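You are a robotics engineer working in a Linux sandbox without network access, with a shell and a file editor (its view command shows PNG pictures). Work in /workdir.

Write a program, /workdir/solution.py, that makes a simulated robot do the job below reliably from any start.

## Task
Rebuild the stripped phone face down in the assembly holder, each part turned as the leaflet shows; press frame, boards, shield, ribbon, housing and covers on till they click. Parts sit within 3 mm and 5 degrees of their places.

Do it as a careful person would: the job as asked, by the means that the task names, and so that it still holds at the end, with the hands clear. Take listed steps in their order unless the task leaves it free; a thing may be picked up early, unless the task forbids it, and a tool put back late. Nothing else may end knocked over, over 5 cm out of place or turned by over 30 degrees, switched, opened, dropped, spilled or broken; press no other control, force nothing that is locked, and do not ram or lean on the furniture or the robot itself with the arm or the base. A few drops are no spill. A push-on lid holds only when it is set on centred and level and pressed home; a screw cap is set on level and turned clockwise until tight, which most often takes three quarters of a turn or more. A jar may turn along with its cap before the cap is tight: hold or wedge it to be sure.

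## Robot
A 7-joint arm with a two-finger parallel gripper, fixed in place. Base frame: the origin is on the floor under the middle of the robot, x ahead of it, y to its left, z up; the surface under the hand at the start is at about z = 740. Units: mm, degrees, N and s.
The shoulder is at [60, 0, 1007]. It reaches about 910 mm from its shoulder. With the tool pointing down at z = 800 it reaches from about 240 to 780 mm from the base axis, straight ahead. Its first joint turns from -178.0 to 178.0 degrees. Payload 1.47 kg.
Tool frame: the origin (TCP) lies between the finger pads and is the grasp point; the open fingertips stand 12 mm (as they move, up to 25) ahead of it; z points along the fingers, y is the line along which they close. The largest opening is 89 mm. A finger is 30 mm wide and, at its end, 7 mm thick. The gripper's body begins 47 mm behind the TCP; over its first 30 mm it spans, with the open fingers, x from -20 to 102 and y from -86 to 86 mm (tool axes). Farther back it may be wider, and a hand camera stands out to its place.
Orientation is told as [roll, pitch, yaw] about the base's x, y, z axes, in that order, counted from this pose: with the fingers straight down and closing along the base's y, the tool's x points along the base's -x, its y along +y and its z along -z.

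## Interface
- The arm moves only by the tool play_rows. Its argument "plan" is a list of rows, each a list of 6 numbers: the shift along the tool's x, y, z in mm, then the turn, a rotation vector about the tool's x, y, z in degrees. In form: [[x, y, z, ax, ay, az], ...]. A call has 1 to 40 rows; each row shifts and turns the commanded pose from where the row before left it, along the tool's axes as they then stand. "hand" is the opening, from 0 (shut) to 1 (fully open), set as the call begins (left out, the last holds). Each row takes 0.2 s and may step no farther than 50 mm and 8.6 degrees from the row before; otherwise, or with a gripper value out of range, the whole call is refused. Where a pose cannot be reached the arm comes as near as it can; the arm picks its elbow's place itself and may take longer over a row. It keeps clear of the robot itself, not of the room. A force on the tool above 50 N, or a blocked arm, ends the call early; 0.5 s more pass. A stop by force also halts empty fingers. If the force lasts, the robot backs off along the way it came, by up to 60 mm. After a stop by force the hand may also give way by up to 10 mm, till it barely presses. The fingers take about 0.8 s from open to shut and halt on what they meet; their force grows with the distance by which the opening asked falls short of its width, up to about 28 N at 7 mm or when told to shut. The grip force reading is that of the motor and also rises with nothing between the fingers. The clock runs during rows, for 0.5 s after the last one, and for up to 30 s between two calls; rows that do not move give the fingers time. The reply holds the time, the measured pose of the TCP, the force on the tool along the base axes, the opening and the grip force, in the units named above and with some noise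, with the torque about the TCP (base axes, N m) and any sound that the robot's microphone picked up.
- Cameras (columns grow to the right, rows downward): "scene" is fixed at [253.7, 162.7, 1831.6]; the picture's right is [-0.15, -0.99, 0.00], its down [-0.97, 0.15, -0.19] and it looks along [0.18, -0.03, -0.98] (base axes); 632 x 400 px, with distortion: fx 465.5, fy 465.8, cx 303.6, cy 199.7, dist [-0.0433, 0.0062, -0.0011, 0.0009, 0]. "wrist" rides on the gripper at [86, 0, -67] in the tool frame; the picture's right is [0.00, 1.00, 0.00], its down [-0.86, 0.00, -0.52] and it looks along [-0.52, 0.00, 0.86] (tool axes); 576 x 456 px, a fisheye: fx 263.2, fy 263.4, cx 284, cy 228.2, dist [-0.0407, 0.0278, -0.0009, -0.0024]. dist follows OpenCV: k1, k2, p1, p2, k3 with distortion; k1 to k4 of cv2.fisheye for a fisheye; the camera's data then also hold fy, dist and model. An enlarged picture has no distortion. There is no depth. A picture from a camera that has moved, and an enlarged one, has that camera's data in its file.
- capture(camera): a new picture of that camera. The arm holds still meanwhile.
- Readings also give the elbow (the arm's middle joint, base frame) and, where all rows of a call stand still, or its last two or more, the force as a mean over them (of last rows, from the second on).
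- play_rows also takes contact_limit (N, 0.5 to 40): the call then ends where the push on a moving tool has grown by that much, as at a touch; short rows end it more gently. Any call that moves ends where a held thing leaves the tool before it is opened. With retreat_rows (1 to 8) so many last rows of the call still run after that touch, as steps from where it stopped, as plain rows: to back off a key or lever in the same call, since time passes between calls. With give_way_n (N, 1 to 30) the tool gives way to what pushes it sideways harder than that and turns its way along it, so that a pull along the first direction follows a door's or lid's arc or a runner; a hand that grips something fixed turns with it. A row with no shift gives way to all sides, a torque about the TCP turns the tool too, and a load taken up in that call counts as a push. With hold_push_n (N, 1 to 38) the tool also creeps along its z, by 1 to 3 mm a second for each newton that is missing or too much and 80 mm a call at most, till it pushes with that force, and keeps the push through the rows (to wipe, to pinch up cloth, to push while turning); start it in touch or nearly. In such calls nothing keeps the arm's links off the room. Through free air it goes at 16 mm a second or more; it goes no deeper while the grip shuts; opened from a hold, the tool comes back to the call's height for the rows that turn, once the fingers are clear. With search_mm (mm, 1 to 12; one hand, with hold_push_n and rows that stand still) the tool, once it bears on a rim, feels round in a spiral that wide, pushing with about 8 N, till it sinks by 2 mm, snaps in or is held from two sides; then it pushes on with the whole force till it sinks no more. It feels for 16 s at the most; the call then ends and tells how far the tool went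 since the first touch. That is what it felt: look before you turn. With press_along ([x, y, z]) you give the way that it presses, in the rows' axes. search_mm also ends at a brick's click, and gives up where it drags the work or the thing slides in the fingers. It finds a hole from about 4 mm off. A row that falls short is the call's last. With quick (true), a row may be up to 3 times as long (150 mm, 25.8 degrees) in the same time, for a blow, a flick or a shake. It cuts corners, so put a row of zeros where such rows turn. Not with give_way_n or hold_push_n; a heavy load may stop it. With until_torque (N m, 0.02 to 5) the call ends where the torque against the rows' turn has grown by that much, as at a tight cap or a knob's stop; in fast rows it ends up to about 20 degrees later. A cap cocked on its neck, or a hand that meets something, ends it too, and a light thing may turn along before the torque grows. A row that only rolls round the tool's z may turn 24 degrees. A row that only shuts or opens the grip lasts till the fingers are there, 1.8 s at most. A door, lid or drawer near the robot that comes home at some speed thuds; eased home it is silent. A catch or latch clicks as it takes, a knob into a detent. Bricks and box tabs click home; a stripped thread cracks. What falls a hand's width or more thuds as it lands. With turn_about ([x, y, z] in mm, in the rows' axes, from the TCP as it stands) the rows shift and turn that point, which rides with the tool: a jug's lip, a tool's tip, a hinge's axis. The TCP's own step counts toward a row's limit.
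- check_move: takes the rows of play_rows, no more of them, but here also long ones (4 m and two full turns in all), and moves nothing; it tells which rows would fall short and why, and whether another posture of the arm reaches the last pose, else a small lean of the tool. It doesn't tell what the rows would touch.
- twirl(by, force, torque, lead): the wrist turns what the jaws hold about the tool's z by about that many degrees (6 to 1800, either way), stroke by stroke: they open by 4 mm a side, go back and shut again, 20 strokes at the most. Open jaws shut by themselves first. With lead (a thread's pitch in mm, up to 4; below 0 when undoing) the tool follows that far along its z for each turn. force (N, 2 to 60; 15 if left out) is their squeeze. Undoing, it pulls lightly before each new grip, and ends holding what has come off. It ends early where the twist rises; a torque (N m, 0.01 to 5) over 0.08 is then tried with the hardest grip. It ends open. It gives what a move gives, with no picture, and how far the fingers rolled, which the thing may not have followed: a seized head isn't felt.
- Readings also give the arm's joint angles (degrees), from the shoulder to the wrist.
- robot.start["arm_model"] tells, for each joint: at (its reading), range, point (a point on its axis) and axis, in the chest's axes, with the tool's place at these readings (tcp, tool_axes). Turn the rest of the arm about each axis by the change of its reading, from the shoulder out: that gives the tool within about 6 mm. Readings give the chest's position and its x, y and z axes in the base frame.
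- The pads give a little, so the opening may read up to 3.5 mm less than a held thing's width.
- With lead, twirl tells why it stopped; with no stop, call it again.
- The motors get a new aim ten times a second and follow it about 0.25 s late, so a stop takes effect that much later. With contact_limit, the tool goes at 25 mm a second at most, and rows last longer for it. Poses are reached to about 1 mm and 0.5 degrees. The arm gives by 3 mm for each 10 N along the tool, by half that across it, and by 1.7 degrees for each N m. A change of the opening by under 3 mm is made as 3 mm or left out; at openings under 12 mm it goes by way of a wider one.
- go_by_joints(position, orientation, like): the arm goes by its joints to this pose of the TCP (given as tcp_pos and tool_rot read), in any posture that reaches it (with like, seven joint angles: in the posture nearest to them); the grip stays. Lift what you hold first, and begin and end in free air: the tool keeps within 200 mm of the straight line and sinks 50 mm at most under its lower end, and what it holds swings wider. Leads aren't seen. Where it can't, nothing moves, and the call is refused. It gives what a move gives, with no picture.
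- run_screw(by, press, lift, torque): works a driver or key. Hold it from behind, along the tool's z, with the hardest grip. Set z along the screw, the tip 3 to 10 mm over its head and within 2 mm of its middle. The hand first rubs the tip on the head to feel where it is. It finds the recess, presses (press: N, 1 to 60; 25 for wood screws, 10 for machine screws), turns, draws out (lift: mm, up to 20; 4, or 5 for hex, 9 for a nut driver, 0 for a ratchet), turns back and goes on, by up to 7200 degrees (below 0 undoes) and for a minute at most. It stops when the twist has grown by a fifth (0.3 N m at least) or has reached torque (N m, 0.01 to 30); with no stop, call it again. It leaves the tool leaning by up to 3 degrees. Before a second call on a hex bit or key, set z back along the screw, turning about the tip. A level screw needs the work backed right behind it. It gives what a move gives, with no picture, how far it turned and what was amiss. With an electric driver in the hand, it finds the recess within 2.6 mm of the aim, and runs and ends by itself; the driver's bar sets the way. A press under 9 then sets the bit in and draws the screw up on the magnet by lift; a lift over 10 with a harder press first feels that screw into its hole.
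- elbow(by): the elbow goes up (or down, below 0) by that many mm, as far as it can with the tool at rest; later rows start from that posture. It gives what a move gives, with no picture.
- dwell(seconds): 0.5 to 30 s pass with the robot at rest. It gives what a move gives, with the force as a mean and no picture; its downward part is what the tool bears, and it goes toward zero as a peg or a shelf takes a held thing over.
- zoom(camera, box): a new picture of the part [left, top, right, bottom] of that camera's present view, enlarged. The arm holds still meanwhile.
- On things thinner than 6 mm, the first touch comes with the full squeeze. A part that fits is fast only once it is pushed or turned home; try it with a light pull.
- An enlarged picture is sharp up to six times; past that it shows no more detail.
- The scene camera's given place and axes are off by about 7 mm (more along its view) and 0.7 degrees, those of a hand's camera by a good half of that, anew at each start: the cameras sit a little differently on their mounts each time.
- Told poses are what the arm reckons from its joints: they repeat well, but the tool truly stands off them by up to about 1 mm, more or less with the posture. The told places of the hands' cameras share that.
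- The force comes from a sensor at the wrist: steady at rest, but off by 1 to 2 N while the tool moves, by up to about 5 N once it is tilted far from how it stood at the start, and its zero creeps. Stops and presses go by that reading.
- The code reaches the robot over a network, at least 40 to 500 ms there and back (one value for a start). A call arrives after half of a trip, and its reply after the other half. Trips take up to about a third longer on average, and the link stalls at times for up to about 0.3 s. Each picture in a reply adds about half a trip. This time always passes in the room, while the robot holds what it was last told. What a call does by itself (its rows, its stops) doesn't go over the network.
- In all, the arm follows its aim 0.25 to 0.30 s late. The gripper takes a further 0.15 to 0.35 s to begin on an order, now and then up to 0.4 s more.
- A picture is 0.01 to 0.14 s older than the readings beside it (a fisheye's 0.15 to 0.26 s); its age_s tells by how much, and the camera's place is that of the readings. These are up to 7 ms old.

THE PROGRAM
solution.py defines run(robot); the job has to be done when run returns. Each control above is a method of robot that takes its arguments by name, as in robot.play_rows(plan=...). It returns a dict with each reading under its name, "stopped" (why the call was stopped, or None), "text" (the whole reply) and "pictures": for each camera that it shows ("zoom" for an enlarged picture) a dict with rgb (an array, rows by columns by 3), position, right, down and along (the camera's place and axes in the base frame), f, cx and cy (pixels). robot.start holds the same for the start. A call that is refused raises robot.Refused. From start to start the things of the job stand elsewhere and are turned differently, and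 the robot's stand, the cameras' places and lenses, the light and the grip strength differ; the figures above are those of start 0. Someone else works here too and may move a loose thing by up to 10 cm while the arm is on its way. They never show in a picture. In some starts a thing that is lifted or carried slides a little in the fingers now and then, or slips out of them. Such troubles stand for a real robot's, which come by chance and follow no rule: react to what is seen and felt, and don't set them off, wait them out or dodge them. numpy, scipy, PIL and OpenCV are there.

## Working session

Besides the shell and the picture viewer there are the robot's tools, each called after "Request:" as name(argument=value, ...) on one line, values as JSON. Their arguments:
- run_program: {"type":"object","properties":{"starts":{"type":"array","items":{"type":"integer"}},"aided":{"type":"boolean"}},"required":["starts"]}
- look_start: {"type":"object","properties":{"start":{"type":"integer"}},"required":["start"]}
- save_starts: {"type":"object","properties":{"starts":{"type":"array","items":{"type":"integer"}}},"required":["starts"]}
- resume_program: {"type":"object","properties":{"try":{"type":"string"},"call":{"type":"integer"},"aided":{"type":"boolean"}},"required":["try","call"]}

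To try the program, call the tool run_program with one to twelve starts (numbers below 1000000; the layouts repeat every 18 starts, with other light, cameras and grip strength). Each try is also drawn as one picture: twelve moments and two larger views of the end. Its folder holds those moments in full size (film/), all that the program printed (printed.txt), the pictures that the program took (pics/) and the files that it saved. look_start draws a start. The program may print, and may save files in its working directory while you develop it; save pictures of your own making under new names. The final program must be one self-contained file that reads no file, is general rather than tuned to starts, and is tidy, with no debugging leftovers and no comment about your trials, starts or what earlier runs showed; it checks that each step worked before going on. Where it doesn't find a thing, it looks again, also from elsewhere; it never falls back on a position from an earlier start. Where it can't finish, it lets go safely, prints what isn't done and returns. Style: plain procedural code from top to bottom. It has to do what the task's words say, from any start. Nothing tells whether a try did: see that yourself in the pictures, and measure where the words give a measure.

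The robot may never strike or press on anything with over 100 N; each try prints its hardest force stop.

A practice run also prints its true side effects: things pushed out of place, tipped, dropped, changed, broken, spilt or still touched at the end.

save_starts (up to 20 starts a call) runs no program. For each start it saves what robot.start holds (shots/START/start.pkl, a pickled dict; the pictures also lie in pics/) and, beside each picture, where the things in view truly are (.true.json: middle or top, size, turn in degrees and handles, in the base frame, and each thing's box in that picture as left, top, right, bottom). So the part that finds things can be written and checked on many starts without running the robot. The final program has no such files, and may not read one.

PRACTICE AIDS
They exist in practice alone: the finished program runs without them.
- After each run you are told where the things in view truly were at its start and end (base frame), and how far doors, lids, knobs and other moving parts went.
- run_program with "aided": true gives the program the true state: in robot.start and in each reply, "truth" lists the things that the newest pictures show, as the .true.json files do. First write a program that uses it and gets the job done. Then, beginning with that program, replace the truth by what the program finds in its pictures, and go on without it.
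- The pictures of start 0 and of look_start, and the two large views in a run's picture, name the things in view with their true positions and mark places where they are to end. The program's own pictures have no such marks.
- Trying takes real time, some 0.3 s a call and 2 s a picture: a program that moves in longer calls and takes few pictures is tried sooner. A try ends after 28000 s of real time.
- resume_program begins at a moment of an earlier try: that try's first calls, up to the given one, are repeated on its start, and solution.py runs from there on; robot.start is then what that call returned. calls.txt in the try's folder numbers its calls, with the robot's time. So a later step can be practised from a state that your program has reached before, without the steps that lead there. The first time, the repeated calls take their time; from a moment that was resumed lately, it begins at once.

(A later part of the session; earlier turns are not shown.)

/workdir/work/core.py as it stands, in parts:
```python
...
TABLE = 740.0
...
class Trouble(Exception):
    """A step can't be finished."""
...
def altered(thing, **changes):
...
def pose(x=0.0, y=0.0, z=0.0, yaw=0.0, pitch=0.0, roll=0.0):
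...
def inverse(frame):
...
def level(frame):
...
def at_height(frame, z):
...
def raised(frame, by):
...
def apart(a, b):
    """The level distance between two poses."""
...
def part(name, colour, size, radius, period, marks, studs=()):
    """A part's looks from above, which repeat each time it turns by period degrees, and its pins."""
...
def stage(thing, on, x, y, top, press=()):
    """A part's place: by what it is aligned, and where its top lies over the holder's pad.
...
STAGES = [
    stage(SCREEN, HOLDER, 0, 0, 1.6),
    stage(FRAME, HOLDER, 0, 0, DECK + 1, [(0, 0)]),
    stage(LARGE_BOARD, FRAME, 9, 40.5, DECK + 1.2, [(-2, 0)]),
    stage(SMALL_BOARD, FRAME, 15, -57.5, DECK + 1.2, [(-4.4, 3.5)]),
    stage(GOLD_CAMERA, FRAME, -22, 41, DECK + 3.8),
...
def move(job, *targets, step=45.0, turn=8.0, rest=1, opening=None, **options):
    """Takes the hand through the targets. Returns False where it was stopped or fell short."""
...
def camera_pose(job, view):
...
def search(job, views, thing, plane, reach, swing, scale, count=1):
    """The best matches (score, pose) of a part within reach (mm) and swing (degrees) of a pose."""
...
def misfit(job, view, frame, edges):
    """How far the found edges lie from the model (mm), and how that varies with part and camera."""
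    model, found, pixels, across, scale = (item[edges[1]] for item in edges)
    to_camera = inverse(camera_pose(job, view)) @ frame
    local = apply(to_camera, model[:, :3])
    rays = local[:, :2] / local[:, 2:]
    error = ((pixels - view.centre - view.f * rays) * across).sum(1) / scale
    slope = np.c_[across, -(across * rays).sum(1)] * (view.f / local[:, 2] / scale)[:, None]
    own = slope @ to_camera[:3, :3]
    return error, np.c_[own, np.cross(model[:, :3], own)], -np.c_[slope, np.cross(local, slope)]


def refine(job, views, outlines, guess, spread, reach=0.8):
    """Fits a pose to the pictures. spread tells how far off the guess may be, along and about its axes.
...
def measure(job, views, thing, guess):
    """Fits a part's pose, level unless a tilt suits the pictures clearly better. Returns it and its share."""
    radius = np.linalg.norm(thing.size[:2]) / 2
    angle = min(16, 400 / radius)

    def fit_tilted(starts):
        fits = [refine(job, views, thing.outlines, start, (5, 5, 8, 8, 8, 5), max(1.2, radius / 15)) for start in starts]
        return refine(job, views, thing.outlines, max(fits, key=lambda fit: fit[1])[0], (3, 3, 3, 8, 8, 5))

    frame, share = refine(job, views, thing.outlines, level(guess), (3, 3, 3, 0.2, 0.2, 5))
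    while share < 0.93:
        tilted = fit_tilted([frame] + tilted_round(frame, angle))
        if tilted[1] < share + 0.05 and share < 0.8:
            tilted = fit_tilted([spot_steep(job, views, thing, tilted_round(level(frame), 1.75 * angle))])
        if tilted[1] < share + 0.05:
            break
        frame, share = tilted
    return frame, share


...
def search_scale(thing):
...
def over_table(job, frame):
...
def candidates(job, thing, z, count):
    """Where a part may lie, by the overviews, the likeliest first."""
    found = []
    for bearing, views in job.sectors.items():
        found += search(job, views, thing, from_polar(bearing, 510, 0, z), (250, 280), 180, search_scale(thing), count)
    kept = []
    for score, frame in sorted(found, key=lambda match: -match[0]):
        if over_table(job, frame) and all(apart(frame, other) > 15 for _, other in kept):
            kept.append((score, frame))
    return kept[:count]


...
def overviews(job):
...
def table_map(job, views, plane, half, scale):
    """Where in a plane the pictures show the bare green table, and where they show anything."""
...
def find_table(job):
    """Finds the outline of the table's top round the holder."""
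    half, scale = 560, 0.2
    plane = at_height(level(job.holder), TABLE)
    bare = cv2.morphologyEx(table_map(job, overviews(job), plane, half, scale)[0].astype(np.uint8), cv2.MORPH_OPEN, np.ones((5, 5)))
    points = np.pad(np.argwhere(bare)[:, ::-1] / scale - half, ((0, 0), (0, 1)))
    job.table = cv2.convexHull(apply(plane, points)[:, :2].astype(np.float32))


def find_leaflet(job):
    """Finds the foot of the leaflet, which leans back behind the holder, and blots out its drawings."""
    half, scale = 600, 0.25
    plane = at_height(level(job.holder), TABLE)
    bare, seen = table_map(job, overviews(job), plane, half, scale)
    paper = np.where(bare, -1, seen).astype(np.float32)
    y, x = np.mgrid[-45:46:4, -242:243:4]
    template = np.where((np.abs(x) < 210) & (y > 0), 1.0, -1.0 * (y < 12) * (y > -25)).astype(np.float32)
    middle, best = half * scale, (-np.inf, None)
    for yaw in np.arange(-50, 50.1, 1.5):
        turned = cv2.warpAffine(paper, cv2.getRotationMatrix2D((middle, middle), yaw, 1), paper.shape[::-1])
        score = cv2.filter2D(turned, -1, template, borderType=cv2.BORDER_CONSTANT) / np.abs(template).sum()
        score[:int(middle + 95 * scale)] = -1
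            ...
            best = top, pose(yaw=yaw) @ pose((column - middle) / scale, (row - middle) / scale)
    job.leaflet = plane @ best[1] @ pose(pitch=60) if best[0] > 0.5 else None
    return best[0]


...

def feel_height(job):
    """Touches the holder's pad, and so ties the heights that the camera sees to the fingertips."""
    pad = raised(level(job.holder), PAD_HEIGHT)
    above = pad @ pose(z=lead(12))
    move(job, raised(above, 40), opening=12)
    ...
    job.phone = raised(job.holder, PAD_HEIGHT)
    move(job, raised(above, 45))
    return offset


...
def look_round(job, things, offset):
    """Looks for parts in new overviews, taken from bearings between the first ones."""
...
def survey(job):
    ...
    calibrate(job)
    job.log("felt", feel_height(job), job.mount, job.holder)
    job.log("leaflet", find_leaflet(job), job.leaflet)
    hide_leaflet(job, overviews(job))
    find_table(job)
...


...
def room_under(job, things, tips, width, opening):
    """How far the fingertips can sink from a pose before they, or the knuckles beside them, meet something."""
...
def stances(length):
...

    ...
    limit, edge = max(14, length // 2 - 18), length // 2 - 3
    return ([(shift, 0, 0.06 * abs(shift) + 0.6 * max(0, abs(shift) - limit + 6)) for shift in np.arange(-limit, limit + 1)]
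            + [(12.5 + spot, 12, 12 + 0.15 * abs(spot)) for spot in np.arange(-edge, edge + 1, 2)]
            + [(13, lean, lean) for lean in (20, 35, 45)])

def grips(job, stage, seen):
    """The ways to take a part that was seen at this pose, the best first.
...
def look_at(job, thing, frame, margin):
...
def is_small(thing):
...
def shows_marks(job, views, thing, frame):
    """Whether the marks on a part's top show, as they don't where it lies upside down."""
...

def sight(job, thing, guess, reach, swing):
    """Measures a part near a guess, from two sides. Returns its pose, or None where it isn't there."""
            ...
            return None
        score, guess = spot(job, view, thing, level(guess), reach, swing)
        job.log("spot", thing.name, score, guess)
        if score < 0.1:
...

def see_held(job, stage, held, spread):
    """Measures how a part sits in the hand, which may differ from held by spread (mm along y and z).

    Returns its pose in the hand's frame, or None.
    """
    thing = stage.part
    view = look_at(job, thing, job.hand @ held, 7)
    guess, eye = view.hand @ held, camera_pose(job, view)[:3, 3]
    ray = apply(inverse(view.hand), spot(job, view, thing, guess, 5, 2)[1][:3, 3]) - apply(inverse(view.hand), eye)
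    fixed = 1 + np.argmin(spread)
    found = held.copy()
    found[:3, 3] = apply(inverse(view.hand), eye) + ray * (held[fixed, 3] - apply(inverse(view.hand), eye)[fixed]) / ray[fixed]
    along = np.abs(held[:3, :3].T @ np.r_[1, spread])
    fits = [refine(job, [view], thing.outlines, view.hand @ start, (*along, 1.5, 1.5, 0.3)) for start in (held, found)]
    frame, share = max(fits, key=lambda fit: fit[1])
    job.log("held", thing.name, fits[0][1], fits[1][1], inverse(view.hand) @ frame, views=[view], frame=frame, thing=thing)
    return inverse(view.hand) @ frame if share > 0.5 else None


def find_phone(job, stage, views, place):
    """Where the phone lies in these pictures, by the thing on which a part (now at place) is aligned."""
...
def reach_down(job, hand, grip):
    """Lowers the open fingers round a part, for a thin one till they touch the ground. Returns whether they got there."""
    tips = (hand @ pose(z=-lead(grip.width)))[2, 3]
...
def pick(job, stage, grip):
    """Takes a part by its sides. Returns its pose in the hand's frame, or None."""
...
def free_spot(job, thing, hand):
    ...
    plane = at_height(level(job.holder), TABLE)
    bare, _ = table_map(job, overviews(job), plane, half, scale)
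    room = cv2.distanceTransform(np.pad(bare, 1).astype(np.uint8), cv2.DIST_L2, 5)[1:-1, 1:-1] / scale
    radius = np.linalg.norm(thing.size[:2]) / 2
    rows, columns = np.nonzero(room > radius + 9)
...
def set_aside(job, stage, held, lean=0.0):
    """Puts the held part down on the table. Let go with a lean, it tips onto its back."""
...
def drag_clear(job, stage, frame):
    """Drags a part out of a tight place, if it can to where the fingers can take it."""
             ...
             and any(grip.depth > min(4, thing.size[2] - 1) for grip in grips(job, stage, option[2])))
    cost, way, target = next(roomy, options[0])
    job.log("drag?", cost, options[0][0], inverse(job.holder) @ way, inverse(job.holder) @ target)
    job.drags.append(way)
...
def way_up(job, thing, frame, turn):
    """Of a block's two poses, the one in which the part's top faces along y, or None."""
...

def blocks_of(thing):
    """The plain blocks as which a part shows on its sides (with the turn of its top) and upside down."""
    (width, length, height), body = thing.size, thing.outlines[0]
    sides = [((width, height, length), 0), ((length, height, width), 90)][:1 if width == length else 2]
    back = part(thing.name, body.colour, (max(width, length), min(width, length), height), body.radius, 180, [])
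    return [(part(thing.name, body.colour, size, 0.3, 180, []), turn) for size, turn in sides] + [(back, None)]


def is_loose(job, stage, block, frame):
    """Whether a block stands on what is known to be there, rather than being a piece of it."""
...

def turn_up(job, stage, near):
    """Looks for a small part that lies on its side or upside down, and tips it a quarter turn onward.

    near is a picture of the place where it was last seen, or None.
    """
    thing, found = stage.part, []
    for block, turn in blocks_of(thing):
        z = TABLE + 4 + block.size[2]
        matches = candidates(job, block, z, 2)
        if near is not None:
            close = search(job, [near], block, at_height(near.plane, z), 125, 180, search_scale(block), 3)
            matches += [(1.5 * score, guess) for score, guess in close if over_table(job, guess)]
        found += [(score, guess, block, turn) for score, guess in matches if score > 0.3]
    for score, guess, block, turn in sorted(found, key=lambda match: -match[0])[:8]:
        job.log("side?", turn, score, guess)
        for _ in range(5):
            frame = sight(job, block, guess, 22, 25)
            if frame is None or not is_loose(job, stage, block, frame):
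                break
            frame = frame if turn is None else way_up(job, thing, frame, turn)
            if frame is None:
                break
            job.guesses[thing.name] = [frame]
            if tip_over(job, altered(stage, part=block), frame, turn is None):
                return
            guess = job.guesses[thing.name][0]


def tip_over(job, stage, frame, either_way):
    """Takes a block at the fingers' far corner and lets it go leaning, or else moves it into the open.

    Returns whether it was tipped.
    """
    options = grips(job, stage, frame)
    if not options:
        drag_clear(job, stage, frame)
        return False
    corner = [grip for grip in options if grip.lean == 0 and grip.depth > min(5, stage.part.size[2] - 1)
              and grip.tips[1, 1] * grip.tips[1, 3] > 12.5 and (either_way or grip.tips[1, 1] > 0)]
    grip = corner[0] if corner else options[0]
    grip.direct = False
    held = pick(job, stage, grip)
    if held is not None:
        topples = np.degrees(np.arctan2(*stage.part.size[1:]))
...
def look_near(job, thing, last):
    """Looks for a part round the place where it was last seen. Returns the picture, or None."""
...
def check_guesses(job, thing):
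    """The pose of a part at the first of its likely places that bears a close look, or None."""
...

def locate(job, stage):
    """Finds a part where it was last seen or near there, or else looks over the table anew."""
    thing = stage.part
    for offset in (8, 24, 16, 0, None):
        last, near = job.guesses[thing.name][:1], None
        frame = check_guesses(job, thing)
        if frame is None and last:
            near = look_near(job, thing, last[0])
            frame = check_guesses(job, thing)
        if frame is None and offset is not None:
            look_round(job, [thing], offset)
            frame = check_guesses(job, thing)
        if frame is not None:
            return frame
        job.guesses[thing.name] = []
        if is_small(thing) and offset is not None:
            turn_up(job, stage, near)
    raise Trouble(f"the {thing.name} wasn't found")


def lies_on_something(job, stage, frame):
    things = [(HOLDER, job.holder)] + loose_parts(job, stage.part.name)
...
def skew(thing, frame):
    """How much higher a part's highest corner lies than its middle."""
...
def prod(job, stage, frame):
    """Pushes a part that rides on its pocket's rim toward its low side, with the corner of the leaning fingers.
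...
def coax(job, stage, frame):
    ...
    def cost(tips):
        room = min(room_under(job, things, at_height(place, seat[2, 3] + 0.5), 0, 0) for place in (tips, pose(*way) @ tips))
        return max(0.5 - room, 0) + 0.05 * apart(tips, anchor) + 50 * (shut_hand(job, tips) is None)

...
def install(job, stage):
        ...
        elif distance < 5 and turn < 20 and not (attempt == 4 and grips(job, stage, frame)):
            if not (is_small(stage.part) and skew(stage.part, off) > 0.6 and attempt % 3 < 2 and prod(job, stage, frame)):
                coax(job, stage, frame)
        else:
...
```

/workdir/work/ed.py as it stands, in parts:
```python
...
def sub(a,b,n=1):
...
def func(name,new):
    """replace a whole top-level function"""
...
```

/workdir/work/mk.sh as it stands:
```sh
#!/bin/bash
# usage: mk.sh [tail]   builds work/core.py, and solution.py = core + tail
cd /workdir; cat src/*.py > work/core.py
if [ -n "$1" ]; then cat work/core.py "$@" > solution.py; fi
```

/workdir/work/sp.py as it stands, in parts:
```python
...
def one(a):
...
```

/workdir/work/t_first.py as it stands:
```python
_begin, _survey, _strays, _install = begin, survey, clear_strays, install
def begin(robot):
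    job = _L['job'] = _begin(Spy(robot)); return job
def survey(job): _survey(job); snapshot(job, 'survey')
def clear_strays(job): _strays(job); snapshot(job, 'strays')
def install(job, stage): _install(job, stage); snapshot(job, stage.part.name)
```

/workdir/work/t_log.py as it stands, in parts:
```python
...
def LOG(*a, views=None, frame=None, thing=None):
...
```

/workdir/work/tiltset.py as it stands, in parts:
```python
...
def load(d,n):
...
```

```bash
cd /workdir/work; cat > e3.py <<'EOF'
from ed import *
func('spot', '''
def distinct(matches, gap):
    """The matches (score, pose), the best first, without those that lie within gap of a better one."""
    kept = []
    for score, frame in sorted(matches, key=lambda match: -match[0]):
        if all(apart(frame, other) > gap for _, other in kept):
            kept.append((score, frame))
    return kept


def spot(job, view, thing, guess, reach, swing):
    """The best match (score, pose) near a guess, to a fraction of a millimetre. A close fit decides between rivals."""
    radius = np.linalg.norm(thing.size[:2]) / 2
    rough = [(0.0, guess)]
    if reach > 2:
        rough = distinct(search(job, [view], thing, guess, reach, swing, min(3.0, 70 / radius), 40), 2.5)
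    matches = [(max(score, fine), frame) for score, place in rough[:4] if score >= 0.5 * rough[0][0]
               for fine, frame in search(job, [view], thing, place, 1.8, max(1.0, 60 / radius), min(5.0, 240 / radius))]
    if len(matches) > 1:
        shares = [refine(job, [view], thing.outlines, frame, (1, 1, 0.1, 0.2, 0.2, 2), 0.6)[1] for _, frame in matches]
        return matches[np.argmax(np.add(shares, [score for score, _ in matches]))]
    return matches[0] if matches else (0.0, guess)
''')
sub('''    kept = []
    for score, frame in sorted(found, key=lambda match: -match[0]):
        if over_table(job, frame) and all(apart(frame, other) > 15 for _, other in kept):
            kept.append((score, frame))
    return kept[:count]
''','''    return distinct([match for match in found if over_table(job, match[1])], 15)[:count]
''')
sub('''def sight(job, thing, guess, reach, swing):''','''def spot_any_height(job, view, thing, guess, reach, swing):
    """The best match (score, pose) near a guess; where that is poor, at another height if one is clearly better."""
    best = spot(job, view, thing, guess, reach, swing)
    for rise in (9, -9, 18, 27):
        if best[0] < 0.45 and TABLE - 4 < guess[2, 3] + rise - thing.size[2] < TABLE + 37:
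            match = spot(job, view, thing, raised(guess, rise), reach, swing)
            best = match if match[0] > best[0] + 0.08 else best
    return best


def sight(job, thing, guess, reach, swing):''')
sub('''        score, guess = spot(job, view, thing, level(guess), reach, swing)
''','''        score, guess = (spot if views else spot_any_height)(job, view, thing, level(guess), reach, swing)
''')
func('see_held', '''
def see_held(job, stage, held, spread):
    """Measures how a part sits in the hand, which may differ from held by spread (mm along y and z).

    Returns its pose in the hand's frame, or None.
    """
    thing = stage.part
    view = look_at(job, thing, job.hand @ held, 7)
    eye = (inverse(view.hand) @ camera_pose(job, view))[:3, 3]
    ray = (inverse(view.hand) @ spot(job, view, thing, view.hand @ held, 5, 2)[1])[:3, 3] - eye
    fixed, found = 1 + np.argmin(spread), held.copy()
    found[:3, 3] = eye + ray * (held[fixed, 3] - eye[fixed]) / ray[fixed]
    if abs(found[0, 3] - held[0, 3]) > 2:
        found[0, 3] = held[0, 3]
    along = np.abs(held[:3, :3].T @ np.r_[1, spread])
    fits = [refine(job, [view], thing.outlines, view.hand @ start, (*along, 1.5, 1.5, 0.3)) for start in (held, found)]
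    frame, share = max(fits, key=lambda fit: fit[1])
    job.log("held", thing.name, fits[0][1], fits[1][1], inverse(view.hand) @ frame, views=[view], frame=frame, thing=thing)
    return inverse(view.hand) @ frame if share > 0.5 else None
''')
func('blocks_of', '''
def blocks_of(thing):
    """The plain blocks as which a part shows on its sides (with the turn of its top) and upside down."""
    (width, length, height), body = thing.size, thing.outlines[0]
    sides = [((width, height, length), 0), ((length, height, width), 90)][:1 if width == length else 2]
    back = part(thing.name, body.colour, (max(width, length), min(width, length), height), body.radius, 180, [])
    return [(part(thing.name, body.colour, size, 0.3, 180, []), turn)
            for size, turn in sides if size[2] < 3 * height] + [(back, None)]
''')
func('turn_up', '''
def turn_up(job, stage, near):
    """Looks for a small part that lies on its side or upside down, and takes a step toward righting it.

    near is a picture of the place where it was last seen, or None. Returns whether it was found.
    """
    thing, found = stage.part, []
    for block, turn in blocks_of(thing):
        z = TABLE + 4 + block.size[2]
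        matches = candidates(job, block, z, 2)
        if near is not None:
            close = search(job, [near], block, at_height(near.plane, z), 125, 180, search_scale(block), 3)
            matches += [(1.5 * score, guess) for score, guess in close if over_table(job, guess)]
        found += [(score, guess, block, turn) for score, guess in matches if score > 0.3]
    for score, guess, block, turn in sorted(found, key=lambda match: -match[0])[:8]:
        job.log("side?", turn, score, guess)
        frame = sight(job, block, guess, 22, 25)
        if frame is None or not is_loose(job, stage, block, frame):
            continue
        if turn is None:
            job.guesses[thing.name] = [frame @ pose(yaw=90 * (thing.size[0] < thing.size[1]))]
            if shows_marks(job, job.views, thing, job.guesses[thing.name][0]):
                return True
        else:
            frame = way_up(job, thing, frame, turn)
        if frame is not None:
            job.guesses[thing.name] = [frame]
            tip_over(job, altered(stage, part=block), frame, turn is None)
            return True
    return False
''')
func('tip_over', '''
def tip_over(job, stage, frame, either_way):
    """Takes a block at the fingers' far corner and lets it go leaning, or else moves it into the open."""
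    options = grips(job, stage, frame)
    if not options:
        return drag_clear(job, stage, frame)
    corner = [grip for grip in options if grip.lean == 0 and grip.depth > min(5, stage.part.size[2] - 1)
              and grip.tips[1, 1] * grip.tips[1, 3] > 12.5 and (either_way or grip.tips[1, 1] > 0)]
    grip = corner[0] if corner else options[0]
    grip.direct = False
    held = pick(job, stage, grip)
    if held is not None:
        topples = np.degrees(np.arctan2(*stage.part.size[1:]))
        set_aside(job, stage, held, np.clip(topples + 10, 55, 74) if corner else 0.0)
''')
func('locate', '''
def locate(job, stage):
    """Finds a part, right way up, where it was last seen or near there, or else looks over the table anew."""
    thing, offsets, at_hand = stage.part, [8, 24, 16, 0], False
    for _ in range(12):
        last, near = job.guesses[thing.name][:1], None
        frame = check_guesses(job, thing)
        if frame is None and last:
            near = look_near(job, thing, last[0])
            frame = check_guesses(job, thing)
        if frame is None and not at_hand:
            if not offsets:
                break
            look_round(job, [thing], offsets.pop(0))
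            frame = check_guesses(job, thing)
        if frame is not None:
            return frame
        job.guesses[thing.name] = []
        at_hand = is_small(thing) and turn_up(job, stage, near)
    raise Trouble(f"the {thing.name} wasn't found")
''')
sub("for rise in (9, -9, 18, 27):\n        if best[0] < 0.45 and TABLE - 4 < guess[2, 3] + rise - thing.size[2] < TABLE + 37:\n            match = spot(job, view, thing, raised(guess, rise), reach, swing)",
    "for dz in (9, -9, 18, 27):\n        if best[0] < 0.45 and TABLE - 4 < guess[2, 3] + dz - thing.size[2] < TABLE + 37:\n            match = spot(job, view, thing, raised(guess, dz), reach, swing)")
EOF
python3 e3.py; ./mk.sh; cat > sp4.py <<'EOF'
from sp import *
def resight(run,n,guess=None,dz=0):
    D=pickle.load(open(f'/workdir/runs/{run}/v{n:03d}.pkl','rb'));job=SimpleNamespace(mount=D['mount'],guesses={},placed=[],sectors={},log=lambda*a,**k:print('   ',*[fmt(x) if isinstance(x,np.ndarray) else ('%.2f'%x if isinstance(x,float) else x) for x in a]))
    views=[SimpleNamespace(**v) for v in D['views']];it=iter(views)
    core.view_from=lambda*a:next(it);core.map_ground=lambda*a:None;job.phone=D['frame']
    t=time.time();f=sight(job,BY[D['thing']],raised(level(D['frame']),dz) if guess is None else guess,22,25);print(run,n,None if f is None else fmt(f),'%.1fs'%(time.time()-t))
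if __name__=='__main__':
    resight('041_start55',60,pose(323,93,755.9,-76));resight('041_start55',64,pose(323,93,747.9,-76))
    resight('041_start63',72,pose(373,423,746,-46));resight('041_start63',73,pose(363,433,750,-49));resight('041_start63',71,pose(338,438,752,-45))
    D=pickle.load(open('/workdir/runs/041_start56/v054.pkl','rb'));v=SimpleNamespace(**D['views'][0]);core.look_at=lambda*a:v
    job=SimpleNamespace(mount=D['mount'],hand=v.hand,log=lambda*a,**k:print(a[2:4]))
    print(fmt(see_held(job,STAGES[12],pose(0.1,-2,-19.14),(3,.05))))
EOF
python3 sp4.py
```

```text
    spot shield 0.36 (325.30 93.44 755.90 | -76.00 | 0.0 0.0)
    spot shield 0.82 (325.21 93.20 755.90 | -76.37 | 0.0 0.0)
    sight shield 0.82 0.93 (325.19 93.29 755.66 | -76.38 | -0.1 -0.2)
041_start55 60 (325.19 93.29 755.66 | -76.38 | -0.1 -0.2) 1.8s
    spot shield 0.37 (325.39 94.42 756.90 | -76.88 | 0.0 0.0)
    spot shield 0.77 (326.11 93.09 756.90 | -76.51 | 0.0 0.0)
    sight shield 0.77 0.85 (324.97 93.01 755.14 | -76.32 | -0.3 -0.1)
041_start55 64 (324.97 93.01 755.14 | -76.32 | -0.3 -0.1) 2.2s
    spot back plate 0.52 (367.41 429.02 773.00 | -49.68 | 0.0 0.0)
    spot back plate 0.56 (369.17 428.19 773.00 | -49.18 | 0.0 0.0)
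    sight back plate 0.56 0.86 (368.23 428.79 773.50 | -49.53 | 0.3 -5.2)
041_start63 72 (368.23 428.79 773.50 | -49.53 | 0.3 -5.2) 5.7s
    spot back plate 0.57 (365.05 430.16 777.00 | -49.51 | 0.0 0.0)
    spot back plate 0.43 (371.74 427.47 777.00 | -48.26 | 0.0 0.0)
    sight back plate 0.57 0.81 (368.27 428.79 773.43 | -49.55 | 0.3 -4.9)
041_start63 73 (368.27 428.79 773.43 | -49.55 | 0.3 -4.9) 6.8s
    spot back plate 0.18 (335.20 429.52 752.00 | -45.29 | 0.0 0.0)
    spot back plate 0.18 (327.90 435.52 752.00 | -44.35 | 0.0 0.0)
    sight back plate 0.18 0.38 (332.78 439.80 763.60 | -45.08 | -0.1 0.2)
041_start63 71 None 14.0s
(np.float64(0.7007299270072993), np.float64(1.0))
(0.15 -2.91 -19.12 | 0.32 | -0.8 0.6)
```

```bash
cd /workdir/work; cat > e4.py <<'EOF'
from ed import *
sub('''    job.log("felt", feel_height(job), job.mount, job.holder)
    job.log("leaflet", find_leaflet(job), job.leaflet)
''','''    feel_height(job)
    find_leaflet(job)
    job.log("felt", job.mount, job.holder, job.leaflet)
''')
sub('''    move(job, raised(above, 45))
    return offset
''','''    move(job, raised(above, 45))
''')
sub('''if best[0] > 0.5 else None
    return best[0]
''','''if best[0] > 0.5 else None
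''')
sub('''    cost, way, target = next(roomy, options[0])
    job.log("drag?", cost, options[0][0],''','''    _, way, target = next(roomy, options[0])
    job.log("drag?", _, options[0][0],''')
EOF
python3 e4.py; cat > fin.py <<'EOF'
"""builds /workdir/work/final.py: the core without its log lines"""
import re,glob,ast,sys
src=''.join(open(f).read() for f in sorted(glob.glob('/workdir/src/*.py')))
out=[l for l in src.split('\n') if not re.match(r'\s*(if .*: )?job\.log(\(.*\)| = LOG)$',l)]
text='\n'.join(out)
assert 'job.log' not in text and 'LOG' not in text and 'TRUTH' not in text
tree=ast.parse(text)
open('/workdir/work/final.py','w').write(text)
for i,l in enumerate(out,1):
    if len(l)>120: print('long',i,len(l),l.strip()[:70])
names=[n.id for n in ast.walk(tree) if isinstance(n,ast.Name) and isinstance(n.ctx,ast.Load)]
for n in tree.body:
    if isinstance(n,ast.FunctionDef):
        if n.name not in names and n.name!='run': print('unused function',n.name)
        loads={x.id for x in ast.walk(n) if isinstance(x,ast.Name) and isinstance(x.ctx,ast.Load)}
        for v in {x.id for x in ast.walk(n) if isinstance(x,ast.Name) and isinstance(x.ctx,ast.Store)}|{a.arg for a in n.args.args}:
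            if v not in loads and v!='_': print('unused',n.name,v)
    if isinstance(n,ast.Assign):
        for x in ast.walk(n.targets[0]):
            if isinstance(x,ast.Name) and x.id not in names: print('unused const',x.id)
print(len(out),'lines')
EOF
python3 fin.py
```

```text
long 645 121 fits = [refine(job, views, thing.outlines, start, (5, 5, 8, 8, 8, 5), 
long 726 132 bare = cv2.morphologyEx(table_map(job, overviews(job), plane, half, sc
long 1000 124 return ([(shift, 0, 0.06 * abs(shift) + 0.6 * max(0, abs(shift) - limi
long 1161 122 """Lowers the open fingers round a part, for a thin one till they touc
long 1551 124 room = min(room_under(job, things, at_height(place, seat[2, 3] + 0.5),
long 1577 122 if not (is_small(stage.part) and skew(stage.part, off) > 0.6 and attem
unused misfit found
1626 lines
```

```bash
cd /workdir/work; cat > e5.py <<'EOF'
from ed import *
sub('''        fits = [refine(job, views, thing.outlines, start, (5, 5, 8, 8, 8, 5), max(1.2, radius / 15)) for start in starts]
''','''        fits = [refine(job, views, thing.outlines, start, (5, 5, 8, 8, 8, 5), reach) for start in starts]
''')
sub('''    angle = min(16, 400 / radius)
''','''    angle, reach = min(16, 400 / radius), max(1.2, radius / 15)
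''')
sub('''    bare = cv2.morphologyEx(table_map(job, overviews(job), plane, half, scale)[0].astype(np.uint8), cv2.MORPH_OPEN, np.ones((5, 5)))
''','''    bare, _ = table_map(job, overviews(job), plane, half, scale)
    bare = cv2.morphologyEx(bare.astype(np.uint8), cv2.MORPH_OPEN, np.ones((5, 5)))
''')
sub('''    return ([(shift, 0, 0.06 * abs(shift) + 0.6 * max(0, abs(shift) - limit + 6)) for shift in np.arange(-limit, limit + 1)]
''','''    return ([(shift, 0, 0.06 * abs(shift) + 0.6 * max(0, abs(shift) - limit + 6))
             for shift in np.arange(-limit, limit + 1)]
''')
sub('''"""Lowers the open fingers round a part, for a thin one till they touch the ground. Returns whether they got there."""''',
    '''"""Lowers the open fingers round a part, for a thin one till they touch down. Returns whether they got there."""''')
sub('''        room = min(room_under(job, things, at_height(place, seat[2, 3] + 0.5), 0, 0) for place in (tips, pose(*way) @ tips))
''','''        low = at_height(tips, seat[2, 3] + 0.5)
        room = min(room_under(job, things, place, 0, 0) for place in (low, pose(*way) @ low))
''')
sub('''            if not (is_small(stage.part) and skew(stage.part, off) > 0.6 and attempt % 3 < 2 and prod(job, stage, frame)):
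''','''            on_rim = is_small(stage.part) and skew(stage.part, off) > 0.6
            if not (on_rim and attempt % 3 < 2 and prod(job, stage, frame)):
''')
sub("    model, found, pixels, across, scale = (item[edges[1]] for item in edges)","    model, _, pixels, across, scale = (item[edges[1]] for item in edges)")
EOF
python3 e5.py; python3 fin.py; ./mk.sh work/t_log.py work/t_first.py
```

```text
1630 lines
```

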